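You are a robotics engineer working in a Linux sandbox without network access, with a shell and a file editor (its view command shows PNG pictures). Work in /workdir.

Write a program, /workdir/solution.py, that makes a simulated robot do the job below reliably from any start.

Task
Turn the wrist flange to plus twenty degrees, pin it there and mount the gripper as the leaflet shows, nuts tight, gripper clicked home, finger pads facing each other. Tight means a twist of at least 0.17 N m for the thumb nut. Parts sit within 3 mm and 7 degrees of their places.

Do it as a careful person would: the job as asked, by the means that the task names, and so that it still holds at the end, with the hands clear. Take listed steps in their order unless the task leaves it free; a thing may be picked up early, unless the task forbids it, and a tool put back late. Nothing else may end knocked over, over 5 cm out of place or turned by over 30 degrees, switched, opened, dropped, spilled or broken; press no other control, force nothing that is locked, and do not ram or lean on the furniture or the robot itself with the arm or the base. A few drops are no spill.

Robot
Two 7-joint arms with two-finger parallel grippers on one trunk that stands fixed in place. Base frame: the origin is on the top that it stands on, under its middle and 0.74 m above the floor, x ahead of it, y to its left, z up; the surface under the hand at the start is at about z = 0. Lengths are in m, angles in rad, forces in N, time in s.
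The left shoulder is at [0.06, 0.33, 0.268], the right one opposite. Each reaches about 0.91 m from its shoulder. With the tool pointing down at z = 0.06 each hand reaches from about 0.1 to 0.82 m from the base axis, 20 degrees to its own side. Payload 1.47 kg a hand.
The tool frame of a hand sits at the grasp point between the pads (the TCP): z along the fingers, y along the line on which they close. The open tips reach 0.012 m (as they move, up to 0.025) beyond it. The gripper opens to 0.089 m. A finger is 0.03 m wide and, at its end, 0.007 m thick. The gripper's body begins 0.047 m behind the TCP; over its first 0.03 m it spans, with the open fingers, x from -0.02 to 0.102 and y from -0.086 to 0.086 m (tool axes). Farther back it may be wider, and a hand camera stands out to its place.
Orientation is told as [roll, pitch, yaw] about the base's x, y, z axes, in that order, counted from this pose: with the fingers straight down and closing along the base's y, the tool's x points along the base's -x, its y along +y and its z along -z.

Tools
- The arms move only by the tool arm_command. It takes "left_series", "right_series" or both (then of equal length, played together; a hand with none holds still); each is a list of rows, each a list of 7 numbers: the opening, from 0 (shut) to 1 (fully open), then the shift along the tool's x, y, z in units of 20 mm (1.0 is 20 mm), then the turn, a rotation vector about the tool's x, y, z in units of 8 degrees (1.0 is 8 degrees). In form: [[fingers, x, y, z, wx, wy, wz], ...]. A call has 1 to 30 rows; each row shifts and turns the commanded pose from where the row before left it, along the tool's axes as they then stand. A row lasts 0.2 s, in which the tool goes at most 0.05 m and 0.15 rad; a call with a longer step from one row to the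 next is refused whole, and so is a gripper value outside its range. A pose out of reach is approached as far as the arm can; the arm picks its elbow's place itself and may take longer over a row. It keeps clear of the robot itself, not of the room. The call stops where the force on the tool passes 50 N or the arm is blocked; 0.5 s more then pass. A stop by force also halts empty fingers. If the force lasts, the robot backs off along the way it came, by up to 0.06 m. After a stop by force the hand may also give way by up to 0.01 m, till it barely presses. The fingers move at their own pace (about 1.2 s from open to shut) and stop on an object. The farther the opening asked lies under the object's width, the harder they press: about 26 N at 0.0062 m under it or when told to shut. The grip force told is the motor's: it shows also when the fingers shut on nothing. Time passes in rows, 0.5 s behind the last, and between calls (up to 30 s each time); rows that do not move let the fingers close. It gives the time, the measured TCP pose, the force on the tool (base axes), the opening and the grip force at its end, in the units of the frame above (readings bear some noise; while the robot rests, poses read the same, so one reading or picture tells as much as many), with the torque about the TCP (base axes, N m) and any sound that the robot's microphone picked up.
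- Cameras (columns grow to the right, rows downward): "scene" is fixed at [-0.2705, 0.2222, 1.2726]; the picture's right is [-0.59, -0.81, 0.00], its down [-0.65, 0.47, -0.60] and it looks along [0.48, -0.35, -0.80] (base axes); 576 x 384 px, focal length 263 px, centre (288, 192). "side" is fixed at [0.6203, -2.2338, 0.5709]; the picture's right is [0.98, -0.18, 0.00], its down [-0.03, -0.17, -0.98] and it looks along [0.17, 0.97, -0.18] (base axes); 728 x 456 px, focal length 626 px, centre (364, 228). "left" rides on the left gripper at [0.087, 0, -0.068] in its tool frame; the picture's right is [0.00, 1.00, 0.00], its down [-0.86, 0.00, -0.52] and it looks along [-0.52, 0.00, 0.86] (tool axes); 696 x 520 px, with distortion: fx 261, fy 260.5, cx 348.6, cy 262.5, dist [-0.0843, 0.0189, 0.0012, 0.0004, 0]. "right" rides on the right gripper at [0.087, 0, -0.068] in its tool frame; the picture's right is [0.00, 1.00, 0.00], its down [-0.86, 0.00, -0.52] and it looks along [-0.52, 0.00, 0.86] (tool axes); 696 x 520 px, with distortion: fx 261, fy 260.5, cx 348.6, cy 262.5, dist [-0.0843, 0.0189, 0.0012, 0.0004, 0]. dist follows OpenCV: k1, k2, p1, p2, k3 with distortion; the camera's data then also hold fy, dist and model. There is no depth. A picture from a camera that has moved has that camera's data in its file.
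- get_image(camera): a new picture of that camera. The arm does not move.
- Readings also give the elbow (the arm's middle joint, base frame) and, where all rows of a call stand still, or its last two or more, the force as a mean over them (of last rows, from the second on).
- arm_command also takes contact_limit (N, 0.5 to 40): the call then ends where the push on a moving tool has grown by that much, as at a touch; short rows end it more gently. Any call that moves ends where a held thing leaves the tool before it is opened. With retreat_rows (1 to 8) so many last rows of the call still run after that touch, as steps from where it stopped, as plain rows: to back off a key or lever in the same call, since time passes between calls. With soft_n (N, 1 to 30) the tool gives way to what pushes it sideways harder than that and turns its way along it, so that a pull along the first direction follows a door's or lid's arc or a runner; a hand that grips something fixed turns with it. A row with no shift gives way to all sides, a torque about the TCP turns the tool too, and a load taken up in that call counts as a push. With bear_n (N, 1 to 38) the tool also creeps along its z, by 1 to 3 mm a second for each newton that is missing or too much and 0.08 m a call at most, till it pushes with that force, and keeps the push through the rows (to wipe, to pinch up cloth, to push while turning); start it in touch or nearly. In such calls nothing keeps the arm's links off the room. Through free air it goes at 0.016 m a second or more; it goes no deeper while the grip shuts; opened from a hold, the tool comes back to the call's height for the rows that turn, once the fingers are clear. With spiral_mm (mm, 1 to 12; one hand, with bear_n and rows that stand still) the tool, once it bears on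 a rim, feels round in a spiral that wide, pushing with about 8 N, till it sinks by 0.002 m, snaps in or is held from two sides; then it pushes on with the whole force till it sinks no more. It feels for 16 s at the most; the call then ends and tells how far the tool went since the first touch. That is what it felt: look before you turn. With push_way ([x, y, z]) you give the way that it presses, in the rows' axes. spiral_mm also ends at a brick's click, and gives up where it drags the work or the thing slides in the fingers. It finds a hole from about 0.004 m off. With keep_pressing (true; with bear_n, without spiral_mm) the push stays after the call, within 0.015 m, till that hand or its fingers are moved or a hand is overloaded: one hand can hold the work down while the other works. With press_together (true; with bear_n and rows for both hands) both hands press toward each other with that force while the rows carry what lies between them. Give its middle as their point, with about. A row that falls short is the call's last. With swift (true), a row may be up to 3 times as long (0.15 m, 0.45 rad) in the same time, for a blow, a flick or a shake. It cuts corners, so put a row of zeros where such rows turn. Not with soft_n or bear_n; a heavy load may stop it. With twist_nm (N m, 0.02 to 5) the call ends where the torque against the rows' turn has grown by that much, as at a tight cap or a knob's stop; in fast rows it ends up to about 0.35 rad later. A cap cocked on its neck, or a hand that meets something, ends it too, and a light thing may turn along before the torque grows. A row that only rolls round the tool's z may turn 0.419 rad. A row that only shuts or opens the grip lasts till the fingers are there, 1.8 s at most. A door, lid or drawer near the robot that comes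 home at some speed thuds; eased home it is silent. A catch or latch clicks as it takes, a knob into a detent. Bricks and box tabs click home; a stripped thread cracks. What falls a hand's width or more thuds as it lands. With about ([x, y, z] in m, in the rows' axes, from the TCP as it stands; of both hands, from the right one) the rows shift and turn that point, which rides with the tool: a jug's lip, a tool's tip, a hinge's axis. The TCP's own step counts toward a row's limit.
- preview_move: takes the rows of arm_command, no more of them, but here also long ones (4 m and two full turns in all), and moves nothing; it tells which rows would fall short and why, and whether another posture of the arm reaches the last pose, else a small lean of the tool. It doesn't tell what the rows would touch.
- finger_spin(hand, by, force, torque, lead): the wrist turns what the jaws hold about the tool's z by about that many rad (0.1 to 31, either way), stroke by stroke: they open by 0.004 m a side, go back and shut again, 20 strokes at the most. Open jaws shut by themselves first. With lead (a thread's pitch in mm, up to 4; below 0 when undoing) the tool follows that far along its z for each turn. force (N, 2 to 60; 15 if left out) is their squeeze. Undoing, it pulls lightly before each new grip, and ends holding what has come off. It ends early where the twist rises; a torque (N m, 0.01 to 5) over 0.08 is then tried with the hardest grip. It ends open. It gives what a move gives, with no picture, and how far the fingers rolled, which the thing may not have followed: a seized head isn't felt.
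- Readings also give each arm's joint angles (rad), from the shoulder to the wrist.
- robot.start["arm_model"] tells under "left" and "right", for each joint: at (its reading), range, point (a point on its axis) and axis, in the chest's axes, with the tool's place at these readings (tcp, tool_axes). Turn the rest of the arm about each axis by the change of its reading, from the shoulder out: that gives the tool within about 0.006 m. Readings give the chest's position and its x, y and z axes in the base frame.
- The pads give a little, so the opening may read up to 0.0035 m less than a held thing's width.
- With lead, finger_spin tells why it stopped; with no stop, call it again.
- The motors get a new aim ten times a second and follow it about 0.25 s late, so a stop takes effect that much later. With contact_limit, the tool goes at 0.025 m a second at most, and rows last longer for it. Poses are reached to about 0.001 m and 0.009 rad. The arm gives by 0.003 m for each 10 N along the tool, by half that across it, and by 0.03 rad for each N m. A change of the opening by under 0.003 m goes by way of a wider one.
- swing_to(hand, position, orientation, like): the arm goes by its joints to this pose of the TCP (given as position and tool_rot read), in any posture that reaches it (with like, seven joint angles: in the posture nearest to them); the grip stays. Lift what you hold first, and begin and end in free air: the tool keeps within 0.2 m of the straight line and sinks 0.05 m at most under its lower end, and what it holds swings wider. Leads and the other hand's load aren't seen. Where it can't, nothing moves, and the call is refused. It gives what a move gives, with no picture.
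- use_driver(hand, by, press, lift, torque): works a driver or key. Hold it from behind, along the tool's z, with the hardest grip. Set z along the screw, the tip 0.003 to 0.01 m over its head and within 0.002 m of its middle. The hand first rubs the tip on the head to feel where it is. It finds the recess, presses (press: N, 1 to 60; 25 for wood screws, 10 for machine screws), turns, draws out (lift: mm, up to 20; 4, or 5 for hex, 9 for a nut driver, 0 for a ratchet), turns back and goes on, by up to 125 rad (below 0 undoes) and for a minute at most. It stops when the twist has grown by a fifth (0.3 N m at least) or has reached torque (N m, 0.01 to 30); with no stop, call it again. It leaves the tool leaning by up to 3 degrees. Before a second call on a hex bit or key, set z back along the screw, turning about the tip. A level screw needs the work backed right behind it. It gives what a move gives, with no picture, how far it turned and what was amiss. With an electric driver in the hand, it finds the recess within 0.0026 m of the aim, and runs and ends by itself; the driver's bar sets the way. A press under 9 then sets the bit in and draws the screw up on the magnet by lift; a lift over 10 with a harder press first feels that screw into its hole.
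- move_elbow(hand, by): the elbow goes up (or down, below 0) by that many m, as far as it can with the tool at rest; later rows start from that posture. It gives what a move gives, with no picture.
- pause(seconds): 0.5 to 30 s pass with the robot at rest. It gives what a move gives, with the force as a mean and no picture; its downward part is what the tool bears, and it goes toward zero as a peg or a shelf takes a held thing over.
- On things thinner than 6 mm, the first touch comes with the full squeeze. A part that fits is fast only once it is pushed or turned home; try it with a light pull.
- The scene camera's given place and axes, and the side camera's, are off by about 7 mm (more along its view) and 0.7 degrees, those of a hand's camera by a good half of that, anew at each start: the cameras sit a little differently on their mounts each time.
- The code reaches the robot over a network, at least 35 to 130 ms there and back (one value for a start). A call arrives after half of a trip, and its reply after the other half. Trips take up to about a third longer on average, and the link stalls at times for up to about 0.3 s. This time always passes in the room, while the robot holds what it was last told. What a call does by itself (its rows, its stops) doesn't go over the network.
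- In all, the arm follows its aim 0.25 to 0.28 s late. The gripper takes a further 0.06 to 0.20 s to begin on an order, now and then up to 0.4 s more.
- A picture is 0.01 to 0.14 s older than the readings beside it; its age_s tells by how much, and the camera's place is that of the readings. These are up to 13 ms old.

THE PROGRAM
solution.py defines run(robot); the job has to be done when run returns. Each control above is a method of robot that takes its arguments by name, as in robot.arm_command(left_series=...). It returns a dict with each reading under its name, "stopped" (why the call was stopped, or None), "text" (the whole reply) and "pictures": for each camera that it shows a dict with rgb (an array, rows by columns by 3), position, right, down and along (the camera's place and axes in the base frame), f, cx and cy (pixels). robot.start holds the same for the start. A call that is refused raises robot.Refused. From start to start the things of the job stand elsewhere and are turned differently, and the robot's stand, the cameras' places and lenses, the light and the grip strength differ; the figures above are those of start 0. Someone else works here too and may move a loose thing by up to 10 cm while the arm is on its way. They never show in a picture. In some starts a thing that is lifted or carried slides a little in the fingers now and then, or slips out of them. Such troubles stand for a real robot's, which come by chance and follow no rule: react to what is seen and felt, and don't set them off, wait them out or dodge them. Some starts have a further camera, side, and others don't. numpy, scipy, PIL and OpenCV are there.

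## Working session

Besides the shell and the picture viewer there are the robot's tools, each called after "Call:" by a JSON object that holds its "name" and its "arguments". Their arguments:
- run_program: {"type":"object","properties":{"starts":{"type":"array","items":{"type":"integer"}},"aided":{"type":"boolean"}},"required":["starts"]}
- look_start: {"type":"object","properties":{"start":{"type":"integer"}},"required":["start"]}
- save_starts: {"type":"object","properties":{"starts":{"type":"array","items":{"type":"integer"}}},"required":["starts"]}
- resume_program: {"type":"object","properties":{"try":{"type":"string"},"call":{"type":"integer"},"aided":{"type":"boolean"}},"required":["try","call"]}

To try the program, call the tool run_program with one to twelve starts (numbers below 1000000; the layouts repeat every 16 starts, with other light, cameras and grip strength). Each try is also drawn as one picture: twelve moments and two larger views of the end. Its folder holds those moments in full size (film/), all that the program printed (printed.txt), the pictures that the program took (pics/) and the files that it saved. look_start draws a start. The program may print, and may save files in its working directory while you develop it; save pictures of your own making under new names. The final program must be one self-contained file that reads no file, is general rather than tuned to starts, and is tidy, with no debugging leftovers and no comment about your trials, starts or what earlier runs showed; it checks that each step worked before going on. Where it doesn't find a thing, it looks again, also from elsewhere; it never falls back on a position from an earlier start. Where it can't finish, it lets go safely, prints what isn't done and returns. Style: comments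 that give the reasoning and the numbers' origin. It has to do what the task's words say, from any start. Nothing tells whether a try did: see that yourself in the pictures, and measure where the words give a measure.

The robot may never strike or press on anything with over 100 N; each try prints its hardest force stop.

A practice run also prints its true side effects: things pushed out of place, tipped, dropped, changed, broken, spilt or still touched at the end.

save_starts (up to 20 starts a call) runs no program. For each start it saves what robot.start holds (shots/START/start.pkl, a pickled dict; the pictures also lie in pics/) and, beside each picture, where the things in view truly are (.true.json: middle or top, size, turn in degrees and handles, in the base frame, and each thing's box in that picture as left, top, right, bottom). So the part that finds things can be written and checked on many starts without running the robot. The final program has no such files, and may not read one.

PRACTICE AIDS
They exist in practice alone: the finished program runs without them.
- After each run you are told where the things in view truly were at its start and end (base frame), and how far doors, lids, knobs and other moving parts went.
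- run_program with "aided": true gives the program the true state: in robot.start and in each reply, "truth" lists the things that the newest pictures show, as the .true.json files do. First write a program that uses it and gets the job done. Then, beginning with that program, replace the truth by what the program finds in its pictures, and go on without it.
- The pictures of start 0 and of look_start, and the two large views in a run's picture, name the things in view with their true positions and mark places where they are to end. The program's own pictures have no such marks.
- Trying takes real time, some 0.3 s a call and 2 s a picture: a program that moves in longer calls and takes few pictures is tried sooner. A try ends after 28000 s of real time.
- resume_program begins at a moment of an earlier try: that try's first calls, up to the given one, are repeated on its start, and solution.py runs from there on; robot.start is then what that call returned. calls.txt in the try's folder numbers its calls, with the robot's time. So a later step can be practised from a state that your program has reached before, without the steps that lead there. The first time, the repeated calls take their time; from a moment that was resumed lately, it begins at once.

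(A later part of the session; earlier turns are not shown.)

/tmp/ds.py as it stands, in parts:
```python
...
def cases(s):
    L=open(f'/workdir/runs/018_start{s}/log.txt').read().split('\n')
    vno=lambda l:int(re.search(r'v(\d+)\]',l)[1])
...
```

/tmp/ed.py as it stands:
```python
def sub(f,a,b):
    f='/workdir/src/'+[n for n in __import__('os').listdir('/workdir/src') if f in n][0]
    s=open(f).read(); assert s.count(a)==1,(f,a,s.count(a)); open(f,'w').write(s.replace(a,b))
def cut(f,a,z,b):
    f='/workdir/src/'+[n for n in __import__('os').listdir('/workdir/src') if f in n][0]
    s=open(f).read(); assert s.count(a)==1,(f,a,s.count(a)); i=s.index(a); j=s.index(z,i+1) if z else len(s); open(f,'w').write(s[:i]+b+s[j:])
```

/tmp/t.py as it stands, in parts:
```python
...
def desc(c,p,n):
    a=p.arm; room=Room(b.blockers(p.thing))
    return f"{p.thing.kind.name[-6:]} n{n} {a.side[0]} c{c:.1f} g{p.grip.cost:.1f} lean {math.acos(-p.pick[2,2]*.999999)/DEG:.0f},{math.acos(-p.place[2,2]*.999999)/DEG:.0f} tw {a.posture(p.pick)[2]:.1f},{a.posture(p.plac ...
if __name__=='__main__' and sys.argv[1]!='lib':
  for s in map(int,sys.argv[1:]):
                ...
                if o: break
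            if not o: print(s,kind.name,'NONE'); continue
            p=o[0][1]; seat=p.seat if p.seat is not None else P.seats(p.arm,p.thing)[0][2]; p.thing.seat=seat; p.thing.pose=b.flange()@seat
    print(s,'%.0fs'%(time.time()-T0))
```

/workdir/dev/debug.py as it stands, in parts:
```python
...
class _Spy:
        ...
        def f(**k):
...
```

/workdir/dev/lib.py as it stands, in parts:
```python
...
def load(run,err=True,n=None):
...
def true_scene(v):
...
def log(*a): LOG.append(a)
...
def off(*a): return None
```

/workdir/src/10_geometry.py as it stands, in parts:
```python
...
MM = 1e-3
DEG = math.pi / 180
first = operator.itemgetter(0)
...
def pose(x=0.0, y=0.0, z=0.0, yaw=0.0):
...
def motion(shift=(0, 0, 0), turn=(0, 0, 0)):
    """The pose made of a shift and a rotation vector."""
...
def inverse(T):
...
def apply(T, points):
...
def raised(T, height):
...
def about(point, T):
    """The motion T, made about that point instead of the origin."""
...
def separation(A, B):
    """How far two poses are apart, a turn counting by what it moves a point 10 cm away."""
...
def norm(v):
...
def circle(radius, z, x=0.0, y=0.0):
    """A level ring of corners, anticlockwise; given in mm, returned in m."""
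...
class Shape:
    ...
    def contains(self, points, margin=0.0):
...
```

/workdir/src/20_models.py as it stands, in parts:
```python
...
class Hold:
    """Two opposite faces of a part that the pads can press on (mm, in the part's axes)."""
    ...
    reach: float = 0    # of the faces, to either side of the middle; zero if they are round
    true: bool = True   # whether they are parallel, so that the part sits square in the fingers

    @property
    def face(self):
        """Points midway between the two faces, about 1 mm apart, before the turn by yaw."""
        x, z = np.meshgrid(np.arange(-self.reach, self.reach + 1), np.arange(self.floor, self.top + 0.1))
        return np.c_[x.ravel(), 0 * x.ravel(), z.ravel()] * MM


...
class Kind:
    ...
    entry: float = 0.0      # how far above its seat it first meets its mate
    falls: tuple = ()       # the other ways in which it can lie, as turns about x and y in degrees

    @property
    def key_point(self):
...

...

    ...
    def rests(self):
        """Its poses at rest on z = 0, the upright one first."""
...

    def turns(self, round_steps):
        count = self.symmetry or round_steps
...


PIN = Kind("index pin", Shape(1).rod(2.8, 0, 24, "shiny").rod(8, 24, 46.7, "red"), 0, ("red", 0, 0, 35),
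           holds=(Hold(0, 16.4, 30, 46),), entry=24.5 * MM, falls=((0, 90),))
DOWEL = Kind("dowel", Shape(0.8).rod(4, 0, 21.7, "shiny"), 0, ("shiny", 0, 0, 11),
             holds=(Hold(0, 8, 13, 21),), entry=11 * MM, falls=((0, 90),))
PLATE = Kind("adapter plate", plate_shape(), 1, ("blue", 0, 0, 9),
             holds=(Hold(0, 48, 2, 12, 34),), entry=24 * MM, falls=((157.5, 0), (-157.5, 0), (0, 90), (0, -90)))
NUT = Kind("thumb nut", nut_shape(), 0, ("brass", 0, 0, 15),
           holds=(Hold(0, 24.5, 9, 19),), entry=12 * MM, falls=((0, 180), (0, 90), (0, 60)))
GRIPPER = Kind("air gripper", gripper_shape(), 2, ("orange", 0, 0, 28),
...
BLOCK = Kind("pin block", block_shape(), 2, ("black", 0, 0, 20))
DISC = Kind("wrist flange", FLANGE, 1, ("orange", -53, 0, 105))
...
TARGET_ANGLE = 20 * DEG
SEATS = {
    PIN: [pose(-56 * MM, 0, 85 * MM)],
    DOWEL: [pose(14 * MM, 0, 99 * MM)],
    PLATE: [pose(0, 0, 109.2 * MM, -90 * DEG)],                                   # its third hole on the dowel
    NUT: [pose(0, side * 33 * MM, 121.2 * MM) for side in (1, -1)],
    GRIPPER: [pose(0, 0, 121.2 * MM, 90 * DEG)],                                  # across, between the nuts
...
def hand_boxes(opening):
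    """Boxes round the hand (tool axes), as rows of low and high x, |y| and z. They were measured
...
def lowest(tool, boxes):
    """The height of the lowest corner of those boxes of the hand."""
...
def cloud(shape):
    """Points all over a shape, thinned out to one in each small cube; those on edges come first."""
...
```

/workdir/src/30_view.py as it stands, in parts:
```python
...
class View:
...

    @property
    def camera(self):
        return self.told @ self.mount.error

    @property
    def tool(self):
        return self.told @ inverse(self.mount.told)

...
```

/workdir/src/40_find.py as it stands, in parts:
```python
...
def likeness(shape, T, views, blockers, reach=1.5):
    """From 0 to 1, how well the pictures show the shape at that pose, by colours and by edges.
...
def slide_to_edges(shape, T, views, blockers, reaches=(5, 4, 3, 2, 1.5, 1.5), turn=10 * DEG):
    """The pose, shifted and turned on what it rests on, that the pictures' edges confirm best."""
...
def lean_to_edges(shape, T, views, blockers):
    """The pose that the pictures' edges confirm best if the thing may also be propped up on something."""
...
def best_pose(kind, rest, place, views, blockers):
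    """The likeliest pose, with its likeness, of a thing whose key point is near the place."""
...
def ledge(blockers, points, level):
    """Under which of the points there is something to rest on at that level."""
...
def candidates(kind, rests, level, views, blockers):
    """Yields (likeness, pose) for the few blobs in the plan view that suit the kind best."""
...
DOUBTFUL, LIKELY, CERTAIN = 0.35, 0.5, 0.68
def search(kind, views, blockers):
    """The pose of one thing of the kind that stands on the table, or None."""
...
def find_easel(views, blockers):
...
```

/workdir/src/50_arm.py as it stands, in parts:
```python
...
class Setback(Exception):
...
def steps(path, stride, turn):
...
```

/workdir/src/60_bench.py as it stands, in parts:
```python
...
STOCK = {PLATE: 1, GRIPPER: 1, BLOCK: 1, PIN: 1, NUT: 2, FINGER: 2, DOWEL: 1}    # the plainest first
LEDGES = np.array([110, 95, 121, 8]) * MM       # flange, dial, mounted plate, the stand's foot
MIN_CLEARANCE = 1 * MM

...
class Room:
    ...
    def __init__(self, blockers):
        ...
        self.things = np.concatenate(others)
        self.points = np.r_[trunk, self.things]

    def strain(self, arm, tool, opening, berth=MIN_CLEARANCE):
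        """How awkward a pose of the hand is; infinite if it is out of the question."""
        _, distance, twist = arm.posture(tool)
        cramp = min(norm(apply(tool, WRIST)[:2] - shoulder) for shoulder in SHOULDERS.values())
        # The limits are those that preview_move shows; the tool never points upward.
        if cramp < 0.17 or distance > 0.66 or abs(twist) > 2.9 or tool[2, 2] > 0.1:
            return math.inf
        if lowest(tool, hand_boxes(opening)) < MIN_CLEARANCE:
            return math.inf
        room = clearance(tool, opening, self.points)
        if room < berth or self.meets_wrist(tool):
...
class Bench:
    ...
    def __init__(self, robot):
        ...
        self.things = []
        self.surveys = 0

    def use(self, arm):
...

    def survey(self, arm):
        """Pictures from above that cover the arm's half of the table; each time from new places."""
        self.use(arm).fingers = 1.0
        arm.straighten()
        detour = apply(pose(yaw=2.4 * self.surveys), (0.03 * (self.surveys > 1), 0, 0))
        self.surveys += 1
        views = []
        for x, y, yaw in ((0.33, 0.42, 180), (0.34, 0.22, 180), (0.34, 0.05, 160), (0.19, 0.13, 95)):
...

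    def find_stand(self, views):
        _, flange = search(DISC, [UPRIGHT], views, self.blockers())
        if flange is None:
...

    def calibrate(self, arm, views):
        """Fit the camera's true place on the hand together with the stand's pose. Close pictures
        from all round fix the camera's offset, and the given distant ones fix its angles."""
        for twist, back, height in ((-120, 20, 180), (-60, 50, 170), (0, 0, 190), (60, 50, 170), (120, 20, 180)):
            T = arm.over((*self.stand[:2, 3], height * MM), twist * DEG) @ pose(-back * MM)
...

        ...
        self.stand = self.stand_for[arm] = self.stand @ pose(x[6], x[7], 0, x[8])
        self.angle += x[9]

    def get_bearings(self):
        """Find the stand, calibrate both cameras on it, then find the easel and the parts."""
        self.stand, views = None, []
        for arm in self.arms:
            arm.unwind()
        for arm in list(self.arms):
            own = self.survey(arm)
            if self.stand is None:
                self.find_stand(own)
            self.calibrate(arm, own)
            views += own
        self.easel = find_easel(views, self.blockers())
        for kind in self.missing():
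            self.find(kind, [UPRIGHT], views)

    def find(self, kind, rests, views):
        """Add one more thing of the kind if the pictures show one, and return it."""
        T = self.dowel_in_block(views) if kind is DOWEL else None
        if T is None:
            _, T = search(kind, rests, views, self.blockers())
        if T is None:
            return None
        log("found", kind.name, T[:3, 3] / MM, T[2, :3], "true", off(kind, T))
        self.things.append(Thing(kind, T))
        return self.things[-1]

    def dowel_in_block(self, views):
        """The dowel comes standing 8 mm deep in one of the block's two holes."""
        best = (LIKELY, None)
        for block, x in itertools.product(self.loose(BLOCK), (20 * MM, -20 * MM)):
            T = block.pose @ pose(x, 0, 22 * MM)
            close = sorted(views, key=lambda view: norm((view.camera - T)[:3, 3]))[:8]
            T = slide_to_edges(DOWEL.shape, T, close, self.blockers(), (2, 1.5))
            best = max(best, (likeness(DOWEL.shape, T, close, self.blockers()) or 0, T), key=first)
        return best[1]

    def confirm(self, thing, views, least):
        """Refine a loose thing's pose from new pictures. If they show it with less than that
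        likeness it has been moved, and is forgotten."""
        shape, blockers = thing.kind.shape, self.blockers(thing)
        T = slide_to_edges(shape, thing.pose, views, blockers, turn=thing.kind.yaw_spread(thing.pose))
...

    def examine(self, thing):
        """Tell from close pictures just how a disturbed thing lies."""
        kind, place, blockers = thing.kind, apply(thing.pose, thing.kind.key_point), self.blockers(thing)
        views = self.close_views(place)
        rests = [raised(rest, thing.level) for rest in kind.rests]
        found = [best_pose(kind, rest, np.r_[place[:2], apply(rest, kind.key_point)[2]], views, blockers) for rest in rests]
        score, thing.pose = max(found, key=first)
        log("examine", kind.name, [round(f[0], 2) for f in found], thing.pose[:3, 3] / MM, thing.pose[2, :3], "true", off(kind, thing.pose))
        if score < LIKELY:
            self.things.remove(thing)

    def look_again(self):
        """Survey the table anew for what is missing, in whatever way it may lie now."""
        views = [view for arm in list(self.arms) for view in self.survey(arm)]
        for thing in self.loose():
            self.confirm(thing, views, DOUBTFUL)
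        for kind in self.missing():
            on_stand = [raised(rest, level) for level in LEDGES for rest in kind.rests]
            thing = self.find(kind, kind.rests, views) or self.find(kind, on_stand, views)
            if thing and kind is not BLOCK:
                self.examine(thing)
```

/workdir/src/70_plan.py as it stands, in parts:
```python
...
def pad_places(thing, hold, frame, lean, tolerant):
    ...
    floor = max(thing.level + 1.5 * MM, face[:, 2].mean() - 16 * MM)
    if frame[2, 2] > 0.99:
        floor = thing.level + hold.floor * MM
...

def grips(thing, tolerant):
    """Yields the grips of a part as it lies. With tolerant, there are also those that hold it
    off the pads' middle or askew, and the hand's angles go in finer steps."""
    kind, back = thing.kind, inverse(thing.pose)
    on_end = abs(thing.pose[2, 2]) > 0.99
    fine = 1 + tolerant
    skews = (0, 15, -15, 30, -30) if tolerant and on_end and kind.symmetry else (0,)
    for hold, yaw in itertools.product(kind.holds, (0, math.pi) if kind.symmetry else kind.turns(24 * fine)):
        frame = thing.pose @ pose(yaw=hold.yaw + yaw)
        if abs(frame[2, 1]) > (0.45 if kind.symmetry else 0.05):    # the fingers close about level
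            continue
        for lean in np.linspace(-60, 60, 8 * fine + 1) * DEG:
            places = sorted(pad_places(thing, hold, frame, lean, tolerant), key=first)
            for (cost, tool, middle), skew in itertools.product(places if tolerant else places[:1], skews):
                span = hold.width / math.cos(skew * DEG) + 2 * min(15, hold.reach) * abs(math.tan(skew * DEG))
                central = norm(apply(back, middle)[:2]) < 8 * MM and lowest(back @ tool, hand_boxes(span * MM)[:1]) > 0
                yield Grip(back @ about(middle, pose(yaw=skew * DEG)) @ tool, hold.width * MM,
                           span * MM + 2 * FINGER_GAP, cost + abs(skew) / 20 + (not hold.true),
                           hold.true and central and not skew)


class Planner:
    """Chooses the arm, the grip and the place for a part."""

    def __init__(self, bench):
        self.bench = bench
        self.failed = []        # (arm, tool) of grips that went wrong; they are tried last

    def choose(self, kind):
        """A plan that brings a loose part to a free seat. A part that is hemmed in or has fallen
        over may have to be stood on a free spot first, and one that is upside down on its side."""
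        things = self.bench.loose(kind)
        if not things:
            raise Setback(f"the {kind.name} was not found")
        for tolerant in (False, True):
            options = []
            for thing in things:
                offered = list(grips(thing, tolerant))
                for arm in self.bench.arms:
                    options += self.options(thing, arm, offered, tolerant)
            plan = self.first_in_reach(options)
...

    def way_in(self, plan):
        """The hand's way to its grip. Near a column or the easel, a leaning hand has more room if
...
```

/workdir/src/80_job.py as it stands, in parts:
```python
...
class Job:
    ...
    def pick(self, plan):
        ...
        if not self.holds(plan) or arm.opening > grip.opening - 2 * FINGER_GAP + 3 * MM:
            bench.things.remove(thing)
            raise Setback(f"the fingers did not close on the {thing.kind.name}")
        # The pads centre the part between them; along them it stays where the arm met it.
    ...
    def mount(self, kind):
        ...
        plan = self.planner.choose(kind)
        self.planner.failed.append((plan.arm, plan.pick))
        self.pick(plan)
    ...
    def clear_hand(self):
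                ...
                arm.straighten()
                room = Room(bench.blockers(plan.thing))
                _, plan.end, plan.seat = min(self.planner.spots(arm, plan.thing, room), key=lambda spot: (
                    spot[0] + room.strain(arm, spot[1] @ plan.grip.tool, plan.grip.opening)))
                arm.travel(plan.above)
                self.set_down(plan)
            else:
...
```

```bash
cd /workdir && python3 - <<'E'
exec(open('/tmp/ed.py').read())
sub('bench','''LEDGES = np.array([110, 95, 121, 8]) * MM       # flange, dial, mounted plate, the stand's foot
''','''# What a fallen part may lie on: table, the stand's foot, pin block, dial, flange, mounted plate.
LEVELS = np.array([0, 8, 30, 95, 110, 121]) * MM
''')
sub('bench','''        self.surveys = 0
''','''        self.first_survey = []  # pictures from before any part was moved
        self.fruitless = 0      # surveys in a row that left something unfound
        self.mirages = []       # places where a part seemed to be and was not
''')
cut('bench','    def survey(self','        views = []','''    def survey(self, arm):
        """Pictures from above that cover the arm's half of the table. While something stays
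        unfound, every second survey is made from new places."""
        self.use(arm).fingers = 1.0
        arm.straighten()
        detour = apply(pose(yaw=self.fruitless), (0.03 * (self.fruitless % 2), 0, 0))
''')
sub('bench','_, flange = search(DISC, [UPRIGHT], views, self.blockers())','flange = search(DISC, views, self.blockers())')
cut('bench','    def get_bearings(self','    def confirm(','''    def get_bearings(self):
        """Find the stand, calibrate both cameras on it, then find the easel and the parts."""
        self.stand, overviews, views = None, [], []
        for arm in self.arms:
            arm.unwind()
        try:
            for arm in list(self.arms):
                own = self.survey(arm)
                overviews += own
                if self.stand is None:
                    self.find_stand(own)
                views += self.calibrate(arm, own)
        except Setback:
            self.fruitless += 1
            raise
        self.easel = find_easel(views, self.blockers())
        for kind in self.missing():
            score, T = self.dowel_in_block(views) if kind is DOWEL else (0, None)
            if score < LIKELY:
                T = search(kind, views, self.blockers())
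            if T is not None:
                log("found", kind.name, T[:3, 3] / MM, "true", off(kind, T))
                self.things.append(Thing(kind, T))
        if self.missing():
            self.fruitless += 1
            return
        self.first_survey = overviews
        for view in overviews:
            view.parts = [(t.kind.shape, t.pose) for t in self.things if t.kind is not BLOCK]

    def dowel_in_block(self, views):
        """(likeness, pose) of the dowel as it comes: standing 8 mm deep in one of the block's holes."""
        found = [(0, None)]
        for block, x in itertools.product(self.loose(BLOCK), (20 * MM, -20 * MM)):
            T = block.pose @ pose(x, 0, 22 * MM)
            close = sorted(views, key=lambda view: norm((view.camera - T)[:3, 3]))[:8]
            T = slide_to_edges(DOWEL.shape, T, close, self.blockers(), (2, 1.5))
            found.append((likeness(DOWEL.shape, T, close, self.blockers()) or 0, T))
        return max(found, key=first)

    def dismiss(self, thing):
        """Forget a thing that turned out not to be where it seemed."""
        self.things.remove(thing)
        self.mirages.append(thing.place)

''')
sub('bench','''    @property
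    def level(self):''','''    @property
    def place(self):
        return apply(self.pose, self.kind.key_point)

    @property
    def level(self):''')
sub('bench','''from all round fix the camera's offset, and the given distant ones fix its angles."""
''','''from all round fix the camera's offset, and the overviews fix its angles. Returns them all."""
        views = list(overviews)
''')
sub('bench','def calibrate(self, arm, views):','def calibrate(self, arm, overviews):')
sub('bench','''        self.angle += x[9]
''','''        self.angle += x[9]
        return views
''')
cut('bench','    def examine(self',None,'''    def examine(self, thing):
        """Tell from close pictures just how a disturbed thing lies. False if it is not there."""
        kind, place, blockers = thing.kind, thing.place, self.blockers(thing)
        views = self.close_views(place)
        levels = [thing.level] + [level for level in LEVELS if 3 * MM < abs(level - thing.level) < 0.02
                                  and ledge(blockers, place + circle(15, 0), level).any()]
        found = [best_pose(kind, raised(rest, level), place, views, blockers) for level in levels for rest in kind.rests]
        # A propped-up pose has more freedom to please the pictures, so it has to do clearly better.
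        for _, flat in sorted(found, key=first)[-4:] if views else []:
            T = lean_to_edges(kind.shape, flat, views, blockers)
            if separation(T, flat) > 0.008 and min(abs(Thing(kind, T).level - level) for level in levels) < 2 * MM:
                found.append(((likeness(kind.shape, T, views, blockers) or 0) - 0.1, T))
        score, T = max(found, key=first)
        log("examine", kind.name, [round(f[0], 2) for f in found], T[:3, 3] / MM, T[2, :3], "true", off(kind, T))
        if score < LIKELY:
            self.dismiss(thing)
        thing.pose = T
        return score >= LIKELY

    def sightings(self, kind, views):
        """The poses at which the pictures seem to show a thing of the kind, the likeliest first."""
        def rank(score, T):
            thing = Thing(kind, T)
            return score - 0.08 * (thing.level > MM) - 0.15 * sum(norm(thing.place - place) < 0.02 for place in self.mirages)

        found = [self.dowel_in_block(views)] if kind is DOWEL else []
        for level in LEVELS:
            found += candidates(kind, kind.rests, level, views, self.blockers())
            ranked = sorted([(rank(score, T), T) for score, T in found if score > 0.45], key=first, reverse=True)
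            log("sightings", kind.name, level / MM, [(round(float(score), 2), (T[:3, 3] / MM).round()) for score, T in ranked[:3]])
            if ranked and ranked[0][0] > CERTAIN:
                break
        return [T for _, T in ranked[:3]]

    def look_again(self):
        """Survey the table anew for what is missing, in whatever way it may lie now."""
        views = [view for arm in list(self.arms) for view in self.survey(arm)]
        for thing in self.loose():
            self.confirm(thing, views, LIKELY)
        for view, earlier in itertools.product(views, self.first_survey):
            if separation(view.camera, earlier.camera) < 0.015:
                view.before = earlier
        for kind in self.missing():
            for T in self.sightings(kind, views):
                self.things.append(Thing(kind, T))
                if self.examine(self.things[-1]):
                    break
        self.fruitless = self.fruitless + 1 if self.missing() else 0
''')
sub('job','''            bench.things.remove(thing)
            raise Setback(f"the fingers''','''            bench.dismiss(thing)
            raise Setback(f"the fingers''')
E
cat > /tmp/s3.py <<'E'
import sys; A=sys.argv[1:]; sys.argv[1]='lib'
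exec(open('/tmp/t.py').read()); exec(open('/tmp/ds.py').read().split('\n',1)[1])
K={k.name:k for k in SEATS}
def build(s,c):
    k=K[c['kind']]; vs=load(f'018_start{s}',n=18); st,ea,th=true_scene(vs[17])
    b=Bench(R); b.stand,b.easel,b.angle=st,ea,TARGET_ANGLE; me=Thing(k,c['T']); order=list(SEATS)
    lv=LEVELS[abs(LEVELS-me.level).argmin()]; me.pose=raised(me.pose,lv-me.level); b.things=[me]
    for kk in order[:order.index(k)]: b.things+=[Thing(kk,b.flange()@seat,seat) for seat in SEATS[kk]]
    pts=apply(me.pose,cloud(k.shape))
    for kk,T in th:
        if kk is BLOCK or order.index(kk)>order.index(k) and not kk.shape.contains(apply(inverse(T),pts),.002).any(): b.things.append(Thing(kk,T))
    return b,me
if A[0]!='lib':
  for s in map(int,A[1:]):
    for c in pickle.load(open(f'/tmp/case{s}.pk','rb')):
        if not re.search(A[0],c['kind']) or not(c['views'] or c['tilt']>2): continue
        b,me=build(s,c); P=Planner(b); t0=time.time()
        for tol in (False,True):
            o=sorted([x for g in [list(grips(me,tol))] for a in b.arms for x in P.options(me,a,g,tol)],key=first)
            if o: break
        print(s,int(c['tilt']),(c['centre']/MM).round().astype(int),int(tol),desc(*o[0],len(o)) if o else c['kind'][-6:]+' NONE','%.0fs'%(time.time()-t0),flush=True)
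E
(timeout 560 python3 /tmp/s3.py . 0 1 2 3 4 > /tmp/o1 & timeout 560 python3 /tmp/s3.py . 5 6 7 10 13 > /tmp/o2; wait); cat /tmp/o1 /tmp/o2
```

```text
0 90 [ 452 -333   19] 0 ripper n8 r c4.4 g0.2 lean 45,45 tw -0.5,-1.7 room 50,9 op66 seat 0s
0 85 [ 369 -124    9] 0 finger n2 l c7.0 g0.3 lean 1,85 tw -1.3,-1.1 room 4,11 op30 seat 0s
0 90 [183 -82  13] 1 mb nut n13 r c7.7 g1.3 lean 15,75 tw 0.6,1.3 room 18,3 op37 seat 1s
0 0 [317  10 119] 0 mb nut n4 r c6.0 g1.5 lean 30,30 tw -0.9,0.1 room 6,10 op37 seat 1s
0 111 [ 94 135  10] 1 finger NONE 1s
0 90 [268 138   4] 1 dowel NONE 1s
0 90 [251 284   9] 0 ex pin n10 l c7.1 g2.1 lean 60,30 tw -2.3,-1.3 room 40,5 op28 seat 0s
1 85 [ 364 -239    9] 1 finger n23 l c6.4 g0.5 lean 23,62 tw -1.4,0.8 room 50,8 op30 seat 1s
1 90 [ 131 -143    9] 1 finger NONE 1s
1 90 [ 428 -122   13] 1 mb nut NONE 0s
1 0 [198  65 119] 1 mb nut n60 l c6.9 g1.8 lean 23,23 tw 1.8,-0.1 room 3,10 op37 seat 9s
1 90 [275 174   4] 1 dowel n1 l c9.4 g2.5 lean 0,90 tw 1.4,1.2 room 7,3 op20 seat 0s
2 180 [282 -84  10] 1 mb nut NONE 11s
2 90 [206 -68   9] 1 ex pin NONE 0s
2 90 [190 -38   9] 1 finger n19 r c9.7 g1.8 lean 23,68 tw 0.8,1.7 room 16,50 op29 TABLE1.0 1s
2 7 [370 104  15] 1  plate n53 l c12.3 g1.8 lean 23,73 tw 1.3,-2.2 room 10,50 op70 TABLE0.0 5s
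2 89 [350 260  34] 1 dowel n2 l c14.5 g2.5 lean 0,90 tw 0.5,1.0 room 1,3 op20 seat 0s
3 108 [ 381 -123    7] 0 finger n1 r c6.0 g0.4 lean 15,92 tw 1.5,-1.5 room 15,6 op30 seat 0s
3 180 [ 105 -102   10] 1 mb nut NONE 10s
3 90 [328 -33  13] 1 mb nut n9 l c6.6 g1.5 lean 0,90 tw 1.5,-1.6 room 13,8 op37 seat 1s
3 85 [361 -30   9] 0 finger n15 r c5.3 g0.3 lean 0,85 tw 0.8,1.5 room 9,8 op30 seat 0s
3 90 [226  25 128] 0 ripper n3 r c6.1 g0.2 lean 30,60 tw 0.7,1.4 room 5,8 op66 seat 0s
3 90 [161  50   9] 1 ex pin NONE 0s
3 90 [305 168  34] 1 dowel n2 l c14.6 g2.5 lean 0,90 tw 0.0,-1.5 room 1,3 op20 seat 0s
4 91 [186  -7 118] 0 ex pin n4 r c9.4 g1.6 lean 15,75 tw -0.7,1.7 room 5,3 op28 seat 0s
4 90 [129  50   4] 1 dowel NONE 0s
4 126 [266 101  26] 1  plate NONE 1s
4 58 [ 61 174  11] 1 mb nut n12 l c7.6 g1.3 lean 15,75 tw 0.7,1.8 room 30,3 op37 seat 1s
5 90 [ 153 -390   13] 1 mb nut n10 r c7.0 g2.0 lean 23,68 tw 0.5,0.4 room 22,6 op37 seat 1s
5 90 [ -63 -270    9] 1 ex pin NONE 0s
5 90 [70 74 13] 1 mb nut NONE 1s
6 90 [497 -29   9] 1 ex pin n20 r c8.1 g2.4 lean 8,83 tw 0.6,2.4 room 5,11 op28 seat 1s
6 90 [262   4  13] 1 mb nut NONE 1s
6 0 [296 133 120] 0 dowel n60 l c7.1 g1.3 lean 0,0 tw 0.4,0.0 room 13,2 op20 seat 2s
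7 90 [ 179 -262   19] 1 ripper NONE 1s
7 90 [ 234 -235   13] 1 mb nut n4 r c9.9 g1.2 lean 0,90 tw 0.3,-1.2 room 8,2 op37 seat 1s
7 108 [ 372 -183    7] 1 finger NONE 1s
7 147 [ 270 -169   15] 1 mb nut n4 r c10.0 g3.4 lean 30,30 tw -0.8,1.0 room 2,12 op37 seat 1s
7 90 [173  61   4] 1 dowel NONE 0s
7 90 [575 280   9] 0 ex pin n8 l c7.8 g1.6 lean 15,75 tw -1.3,-1.2 room 50,3 op28 seat 0s
10 108 [ 314 -235    7] 0 finger n1 l c7.1 g0.4 lean 15,92 tw -1.6,2.0 room 50,9 op30 seat 0s
10 108 [ 424 -182    7] 0 finger n5 r c5.2 g0.4 lean 15,92 tw -2.3,-1.3 room 50,9 op30 seat 0s
10 90 [246  78  12] 1 dowel NONE 0s
10 180 [-40 116  10] 1 mb nut n40 l c6.1 g1.4 lean 8,37 tw 1.4,-0.7 room 10,4 op37 seat 2s
10 90 [348 160  13] 1 mb nut n17 l c7.0 g1.4 lean 23,68 tw 0.2,-1.0 room 44,3 op37 seat 1s
10 90 [460 174   9] 1 ex pin n28 l c7.2 g1.5 lean 8,85 tw 0.8,-0.9 room 26,4 op28 seat 1s
13 90 [ 262 -407   13] 1 mb nut n10 r c7.6 g1.4 lean 23,68 tw 0.9,1.4 room 10,3 op37 seat 1s
13 108 [ 431 -321    7] 1 finger NONE 1s
13 85 [ 392 -281    9] 0 finger n2 r c5.5 g0.3 lean 0,85 tw 2.6,1.7 room 33,11 op30 seat 0s
13 180 [ -36 -134   10] 0 mb nut n6 r c4.7 g1.1 lean 45,1 tw 2.0,0.8 room 14,8 op37 seat 0s
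13 0 [275 -26 120] 0 dowel n60 l c7.7 g2.0 lean 15,15 tw 0.0,1.5 room 13,2 op20 seat 2s
13 90 [243  86   9] 1 ex pin NONE 0s
```

```bash
cd /workdir && python3 - <<'E'
exec(open('/tmp/ed.py').read())
sub('models','''    true: bool = True   # whether they are parallel, so that the part sits square in the fingers
''','''    true: bool = True   # whether the part sits square enough between them to be mounted
    ends: bool = False  # the two end faces of a round part; floor and top then count from its axis
''')
sub('models','''        """Points midway between the two faces, about 1 mm apart, before the turn by yaw."""
        x, z = np.meshgrid(np.arange(-self.reach, self.reach + 1), np.arange(self.floor, self.top + 0.1))
        return np.c_[x.ravel(), 0 * x.ravel(), z.ravel()] * MM
''','''        """Points midway between the two faces, about 1 mm apart, in the axes of the frames below."""
        x, z = np.meshgrid(np.arange(-self.reach, self.reach + 1), np.arange(self.floor, self.top + 0.1))
        return np.c_[x.ravel(), 0 * x.ravel(), z.ravel()] * MM

    def frames(self, round_steps):
        """The frames, in the part's axes, along whose y the fingers may close."""
        if self.ends:
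            return [motion((0, 0, self.width / 2 * MM), (side * 90 * DEG, 0, 0)) for side in (1, -1)]
        count = 2 if self.reach else round_steps
        return [pose(yaw=self.yaw + 2 * math.pi * i / count) for i in range(count)]


def end_hold(length, radius):
    return Hold(0, length, -radius, radius, radius, true=False, ends=True)
''')
sub('models','''    falls: tuple = ()       # the other ways in which it can lie, as turns about x and y in degrees
''','''    falls: tuple = ()       # the other ways in which it can lie, as turns about x and y in degrees
    reversible: bool = False
''')
cut('models','    def turns(self','PIN = Kind','''    @property
    def turns(self):
        """The turns about z after which it looks the same; of a round one, every 15 degrees."""
        count = self.symmetry or 24
        return [pose(yaw=2 * math.pi * i / count) for i in range(count)]

    @property
    def flips(self):
        return [about(self.middle, motion(turn=(0, math.pi * i, 0))) for i in range(1 + self.reversible)]


''')
sub('models','(Hold(0, 16.4, 30, 46),)','(Hold(0, 16.4, 30, 46), end_hold(46.7, 2))')
sub('models','(Hold(0, 8, 13, 21),), entry=11 * MM, falls=((0, 90),)','(Hold(0, 8, 13, 21), end_hold(21.7, 3)), entry=11 * MM, falls=((0, 90),), reversible=True')
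sub('models','(Hold(0, 24.5, 9, 19),)','(Hold(0, 24.5, 9, 19), end_hold(19, 6))')
sub('plan','    if frame[2, 2] > 0.99:','    if min(frame[2, 2], abs(thing.pose[2, 2])) > 0.99:')
cut('plan','def grips(','    def way_in(','''def grips(thing, tolerant):
    """Yields the grips of a part as it lies. With tolerant, there are also those that hold it
    off the pads' middle or askew, and the hand's angles go in finer steps."""
    kind, back, fine = thing.kind, inverse(thing.pose), 1 + tolerant
    on_end = abs(thing.pose[2, 2]) > 0.99
    skews = (0, 15, -15, 30, -30) if tolerant and (kind.symmetry or not on_end) else (0,)
    for hold, flip in itertools.product(kind.holds, kind.flips):
        # The fingers close about level: a round part offers such a line within half a step.
        frames = [frame for frame in (thing.pose @ flip @ frame for frame in hold.frames(24 * fine))
                  if abs(frame[2, 1]) < (0.45 if hold.reach else 0.07)]
        half_length = min(15, hold.reach if on_end or hold.ends else kind.middle[2] / MM)
        for frame, lean in itertools.product(frames, np.linspace(-60, 60, 8 * fine + 1) * DEG):
            places = sorted(pad_places(thing, hold, frame, lean, tolerant), key=first)
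            for (cost, tool, middle), skew in itertools.product(places if tolerant else places[:1], skews):
                span = (hold.width / math.cos(skew * DEG) + 2 * half_length * abs(math.tan(skew * DEG))) * MM
                central = norm(apply(back, middle)[:2]) < 8 * MM and lowest(flip @ back @ tool, hand_boxes(span)[:1]) > 0
                yield Grip(back @ about(middle, pose(yaw=skew * DEG)) @ tool, hold.width * MM, span + 2 * FINGER_GAP,
                           cost + abs(skew) / 20 + (not hold.true), hold.true and central and not skew)


class Planner:
    """Chooses the arm, the grip and the place for a part."""

    def __init__(self, bench):
        self.bench = bench
        self.tried = []         # (arm, tool) of the grips so far; where one failed, others go first

    def choose(self, kind):
        """A plan that brings a loose part to a free seat. A part that is hemmed in or has fallen
        over may have to be stood on a free spot first, or at worst be laid there."""
        things = self.bench.loose(kind)
        if not things:
            raise Setback(f"the {kind.name} was not found")
        for tolerant, goals in ((False, [self.seats]), (True, [self.seats, self.stands]), (True, [self.layovers])):
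            options = []
            for thing in things:
                room, offered = Room(self.bench.blockers(thing)), list(grips(thing, tolerant))
                for arm in self.bench.arms:
                    options += self.options(thing, arm, room, offered, goals, MIN_CLEARANCE if tolerant else 4 * MM)
            plan = self.first_in_reach(options)
            if plan:
                return plan
        raise Setback(f"no grip of the {kind.name} is in reach")

    def options(self, thing, arm, room, offered, goals, berth, count=30):
        """(cost, plan) for the handiest distinct grips that suit both the thing and one of the goals."""
        picks = [(grip.cost + room.strain(arm, thing.pose @ grip.tool, grip.opening, berth), grip) for grip in offered]
        options = []
        for cost, grip in sorted(picks, key=first):
            pick = thing.pose @ grip.tool
            if cost == math.inf or len(options) == count:
                break
            if any(separation(pick, plan.pick) < 0.015 and (plan.grip.true or not grip.true) for _, plan in options):
                continue
            end_cost, plan = self.best_end(thing, arm, room, grip, goals)
            if plan:
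                repeats = sum(other is arm and separation(pick, T) < 0.03 for other, T in self.tried)
                options.append((cost + end_cost + 2 * repeats, plan))
        return options

    @staticmethod
    def best_end(thing, arm, room, grip, goals):
        """(cost, plan) for the handiest end within the first of the goals that this grip allows.
        A goal lists ends as (cost, the part's pose, seat)."""
        for goal in goals:
            cost, end, seat = min([(math.inf, None, None)] + [
                (extra + room.strain(arm, end @ grip.tool, grip.opening), end, seat)
                for extra, end, seat in goal(thing, arm, room, grip)], key=first)
            if end is not None:
                return cost, Plan(thing, arm, grip, end, seat)
        return math.inf, None

    def seats(self, thing, arm, _, grip):
        """The goal of a free seat on the flange, in every turn that looks the same."""
        kind, flange = thing.kind, self.bench.flange(arm)
        twins = [t.pose for t in self.bench.things if t.kind is kind and t is not thing]
        return [(0, flange @ seat @ turn @ flip, seat) for seat in SEATS[kind]
                if grip.true and all(norm((flange @ seat - T)[:3, 3]) > 0.02 for T in twins)
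                for turn, flip in itertools.product(kind.turns, kind.flips)]

    @staticmethod
    def stands(thing, arm, room, grip):
        """The goal of standing on a free spot. From its side, only a true grip stands a part up."""
        if not grip.true and thing.pose[2, 2] < 0.9:
            return []
        return [(4 + cost, T, None) for cost, T in on_table(thing.kind, UPRIGHT, grip, room.free_spot(arm))]

    def layovers(self, thing, arm, room, grip):
        """The goal of lying on a free spot, turned so that the next grip can right the part.
        One that is upside down is tipped on its side for that, or else just fetched."""
        kind, spot = thing.kind, room.free_spot(arm)
        upside_down = thing.pose[2, 2] < -0.6
        ends = []
        for tip in (0, 90, -90) if upside_down else (0,):
            rest = thing.pose @ grip.tool @ motion(turn=(0, tip * DEG, 0)) @ inverse(grip.tool)
            for cost, T in on_table(kind, rest, grip, spot):
                if separation(T, thing.pose) > 0.04 and room.strain(arm, T @ grip.tool, grip.opening) < math.inf:
                    ends.append((cost + (20 if upside_down and not tip else self.prospect(Thing(kind, T), arm, room)), T, None))
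        return ends

    def prospect(self, thing, arm, room):
        """The cost of righting a part from the arm's free spot; it depends on where its head points."""
        key = arm, round(math.atan2(thing.pose[1, 2], thing.pose[0, 2]) / (30 * DEG)) % 12
        if key not in room.prospects:
            offered = [grip for grip in grips(thing, True) if grip.true]
            costs = sorted(cost for other in self.bench.arms for cost, _ in self.options(
                thing, other, room, offered, [self.seats, self.stands], 4 * MM, count=3))
            room.prospects[key] = np.mean((costs + [18] * 3)[:3]) if costs else math.inf
        return room.prospects[key]

''')
sub('plan','class Planner:','''def on_table(kind, rest, grip, spot):
    """(cost, pose) of a part that is tilted like the given rest and brought to the spot, in twelve
    turns. Where the pads reach below it, it may be let go up to 5 mm above the table."""
    heading = math.atan2(rest[1, 2], rest[0, 2])
    rest = pose(yaw=-heading) @ pose(*-apply(rest, kind.middle)[:2], -Thing(kind, rest).level) @ rest
    hover = max(0, 1.4 * MM - min(lowest(rest @ grip.tool, hand_boxes(opening)) for opening in (grip.width, grip.opening)))
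    return [(hover / MM, pose(*spot, hover, yaw * DEG) @ rest) for yaw in range(0, 360, 30) if hover < 5 * MM]


class Planner:''')
sub('bench','''        self.points = np.r_[trunk, self.things]
''','''        self.points = np.r_[trunk, self.things]
        self.free_spots, self.prospects = {}, {}    # worked out once, when they are asked for

    def free_spot(self, arm):
        """The roomiest place on the table that is handy for the arm."""
        if arm not in self.free_spots:
            spots = np.array([apply(pose(*arm.shoulder, 0, bearing * DEG), (distance, 0, 0))[:2]
                              for bearing in range(-40, 41, 5) for distance in (0.26, 0.30, 0.34)])
            space = np.array([min(0.12, norm(self.points[:, :2] - spot).min()) for spot in spots])
            self.free_spots[arm] = spots[np.argmax(space - 0.1 * abs(spots[:, 1]) - (abs(spots[:, 1]) > 0.45))]
        return self.free_spots[arm]
''')
sub('job','self.planner.failed.append','self.planner.tried.append')
cut('job','''                room = Room(bench.blockers(plan.thing))''','                arm.travel(plan.above)','''                room = Room(bench.blockers(plan.thing))
                ends = [end for rest in (UPRIGHT, plan.thing.pose)
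                        for _, end in on_table(plan.thing.kind, rest, plan.grip, room.free_spot(arm))]
                plan.end = min(ends, key=lambda T: room.strain(arm, T @ plan.grip.tool, plan.grip.opening) - 3 * T[2, 2])
''')
E
python3 - <<'E'
s=open('/tmp/s3.py').read()
a=s.index("        for tol in (False,True):"); b=s.index("        print(s,int")
s=s[:a]+"        tol,o=opts(b,P,[me])\n"+s[b:]
s=s.replace("    lv=LEVELS","    if c['tilt']==180: me.pose=pose(*c['centre'][:2])@k.rests[1]\n    if k is PLATE and c['tilt']==7: me.pose=pose(*c['centre'][:2],0,c['yaw']*DEG)@motion(turn=(7*DEG,0,0))\n    lv=LEVELS")
open('/tmp/s3.py','w').write(s)
s=open('/tmp/t.py').read()
s=s.replace("if __name__","""def opts(b,P,things):
    for i,(tol,goals) in enumerate(((False,[P.seats]),(True,[P.seats,P.stands]),(True,[P.layovers]))):
        o=sorted([x for t in things for g,room in [(list(grips(t,tol)),Room(b.blockers(t)))] for a in b.arms for x in P.options(t,a,room,g,goals,MM if tol else 4*MM)],key=first)
        if o: break
    return i,o
if __name__""")
a=s.index("            for tol in (False,True):"); b=s.index("            if not o: print")
s=s[:a]+"""            t0=time.time(); tol,o=opts(b,P,b.loose(kind))
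            if o and (o[0][0]>(9 if kind is DOWEL else 5) or tol): print(s,tol,desc(*o[0],len(o)),'%.0fs'%(time.time()-t0),flush=True)
"""+s[b:]
s=s.replace("P.seats(p.arm,p.thing)[0][2]","[q for q in seats if not any(t.seat is q for t in b.things)][0]")
s=s.replace("'TABLE%.1f'%p.end[2,2]","'TABLE%.1f h%.1f'%(p.end[2,2],Thing(p.thing.kind,p.end).level/MM)")
open('/tmp/t.py','w').write(s)
E
(timeout 560 python3 /tmp/s3.py . 0 1 2 3 4 > /tmp/o1 & timeout 560 python3 /tmp/s3.py . 5 6 7 10 13 > /tmp/o2; wait); cat /tmp/o1 /tmp/o2 | grep -E 'NONE|TABLE|dowel'; cat /tmp/o1 /tmp/o2 | wc -l
```

```text
0 111 [ 94 135  10] 2 finger n60 l c8.7 g0.4 lean 15,15 tw 2.1,-2.2 room 43,50 op30 TABLE-0.4 h0.0 13s
0 90 [268 138   4] 1 dowel n8 r c13.7 g4.8 lean 8,12 tw 0.6,-0.1 room 2,50 op34 TABLE1.0 h0.0 7s
1 90 [ 131 -143    9] 2 finger NONE 57s
1 90 [ 428 -122   13] 2 mb nut n60 r c11.8 g1.7 lean 0,0 tw 2.6,-1.4 room 12,50 op31 TABLE0.0 h0.0 33s
1 90 [275 174   4] 1 dowel n1 l c9.4 g2.5 lean 0,90 tw 1.4,1.2 room 7,3 op20 seat 4s
2 180 [282 -84  10] 2 mb nut n60 r c22.3 g1.1 lean 0,0 tw -0.7,0.0 room 38,50 op37 TABLE-1.0 h0.0 20s
2 90 [190 -38   9] 2 finger NONE 88s
2 7 [370 104  15] 1  plate n60 l c7.9 g2.0 lean 10,4 tw 1.2,0.1 room 13,50 op85 TABLE1.0 h0.0 6s
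2 89 [350 260  34] 1 dowel n4 l c14.5 g2.5 lean 0,90 tw 0.5,1.0 room 1,3 op20 seat 4s
3 180 [ 105 -102   10] 2 mb nut n60 r c22.4 g1.1 lean 0,0 tw -1.2,0.1 room 19,50 op37 TABLE-1.0 h0.0 17s
3 90 [161  50   9] 2 ex pin NONE 7s
3 90 [305 168  34] 1 dowel n4 l c14.6 g2.5 lean 0,90 tw 0.0,1.6 room 1,3 op20 seat 5s
4 90 [129  50   4] 2 dowel n2 l c17.1 g1.5 lean 0,0 tw -2.3,1.0 room 1,50 op20 TABLE0.0 h0.1 30s
4 126 [266 101  26] 2  plate n6 r c27.9 g4.1 lean 23,23 tw 0.4,0.5 room 5,26 op80 TABLE-0.9 h0.0 4s
5 90 [ -63 -270    9] 2 ex pin n60 r c14.4 g3.2 lean 15,15 tw -0.3,-1.5 room 12,50 op59 TABLE0.0 h0.0 26s
5 90 [70 74 13] 2 mb nut n60 l c11.9 g2.4 lean 8,8 tw 2.3,1.0 room 8,50 op35 TABLE0.0 h0.0 22s
6 90 [262   4  13] 2 mb nut n60 l c11.4 g1.5 lean 8,8 tw -0.7,1.1 room 15,50 op31 TABLE0.0 h0.0 33s
6 0 [296 133 120] 0 dowel n60 l c7.1 g1.3 lean 0,0 tw 0.4,0.0 room 13,2 op20 seat 5s
7 90 [ 179 -262   19] 2 ripper n60 r c7.0 g0.3 lean 15,15 tw 0.1,-0.6 room 28,50 op66 TABLE0.0 h0.0 28s
7 108 [ 372 -183    7] 2 finger n60 l c9.7 g0.6 lean 8,8 tw 0.3,-2.5 room 20,50 op30 TABLE-0.3 h0.0 27s
7 90 [173  61   4] 2 dowel NONE 36s
10 90 [246  78  12] 2 dowel NONE 6s
10 180 [-40 116  10] 2 mb nut n60 l c22.5 g1.3 lean 0,0 tw -1.8,-0.2 room 27,50 op37 TABLE-1.0 h0.0 17s
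13 108 [ 431 -321    7] 2 finger n30 r c11.2 g1.3 lean 8,8 tw 1.4,0.2 room 3,50 op30 TABLE-0.3 h0.0 11s
13 180 [ -36 -134   10] 2 mb nut n60 r c22.4 g1.3 lean 0,0 tw 1.6,0.1 room 42,46 op37 TABLE-1.0 h0.0 14s
13 0 [275 -26 120] 0 dowel n60 l c7.7 g2.0 lean 15,15 tw 0.0,1.5 room 13,2 op20 seat 3s
52
```

```bash
cd /workdir && ls && wc -l src/*.py dev/*.py && cat mk.sh && cat /tmp/ed.py && cat /tmp/sum.sh
```

```text
dev
mk.sh
pics
runs
shots
solution.py
src
src_v1
start0
v
   206 src/10_geometry.py
   235 src/20_models.py
   166 src/30_view.py
   227 src/40_find.py
   202 src/50_arm.py
   280 src/60_bench.py
   225 src/70_plan.py
   317 src/80_job.py
     5 src/90_run.py
     8 dev/aid.py
    57 dev/base.py
    52 dev/debug.py
    24 dev/dropset.py
    23 dev/geo.py
    51 dev/lib.py
    14 dev/mont.py
     7 dev/only_survey.py
     4 dev/probe.py
    18 dev/probe2.py
    37 dev/sift.py
  2158 total
#!/bin/bash
cd /workdir; cat src/*.py $(for a in "$@"; do echo dev/$a.py; done) > solution.py; python3 -c "import runpy;runpy.run_path('solution.py')" && date
def sub(f,a,b):
    f='/workdir/src/'+[n for n in __import__('os').listdir('/workdir/src') if f in n][0]
    s=open(f).read(); assert s.count(a)==1,(f,a,s.count(a)); open(f,'w').write(s.replace(a,b))
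def cut(f,a,z,b):
    f='/workdir/src/'+[n for n in __import__('os').listdir('/workdir/src') if f in n][0]
    s=open(f).read(); assert s.count(a)==1,(f,a,s.count(a)); i=s.index(a); j=s.index(z,i+1) if z else len(s); open(f,'w').write(s[:i]+b+s[j:])
#!/bin/bash
for d in /workdir/runs/$1_start*; do echo "== $(basename $d)"; grep -E 'SETBACK|LOST|examine|pull False|DONE|DROP|left the tool|heard: [^s]' $d/log.txt | cut -c1-${2:-150}; grep -v '^Setback\|^The gripper is' $d/printed.txt | head -8; done
```

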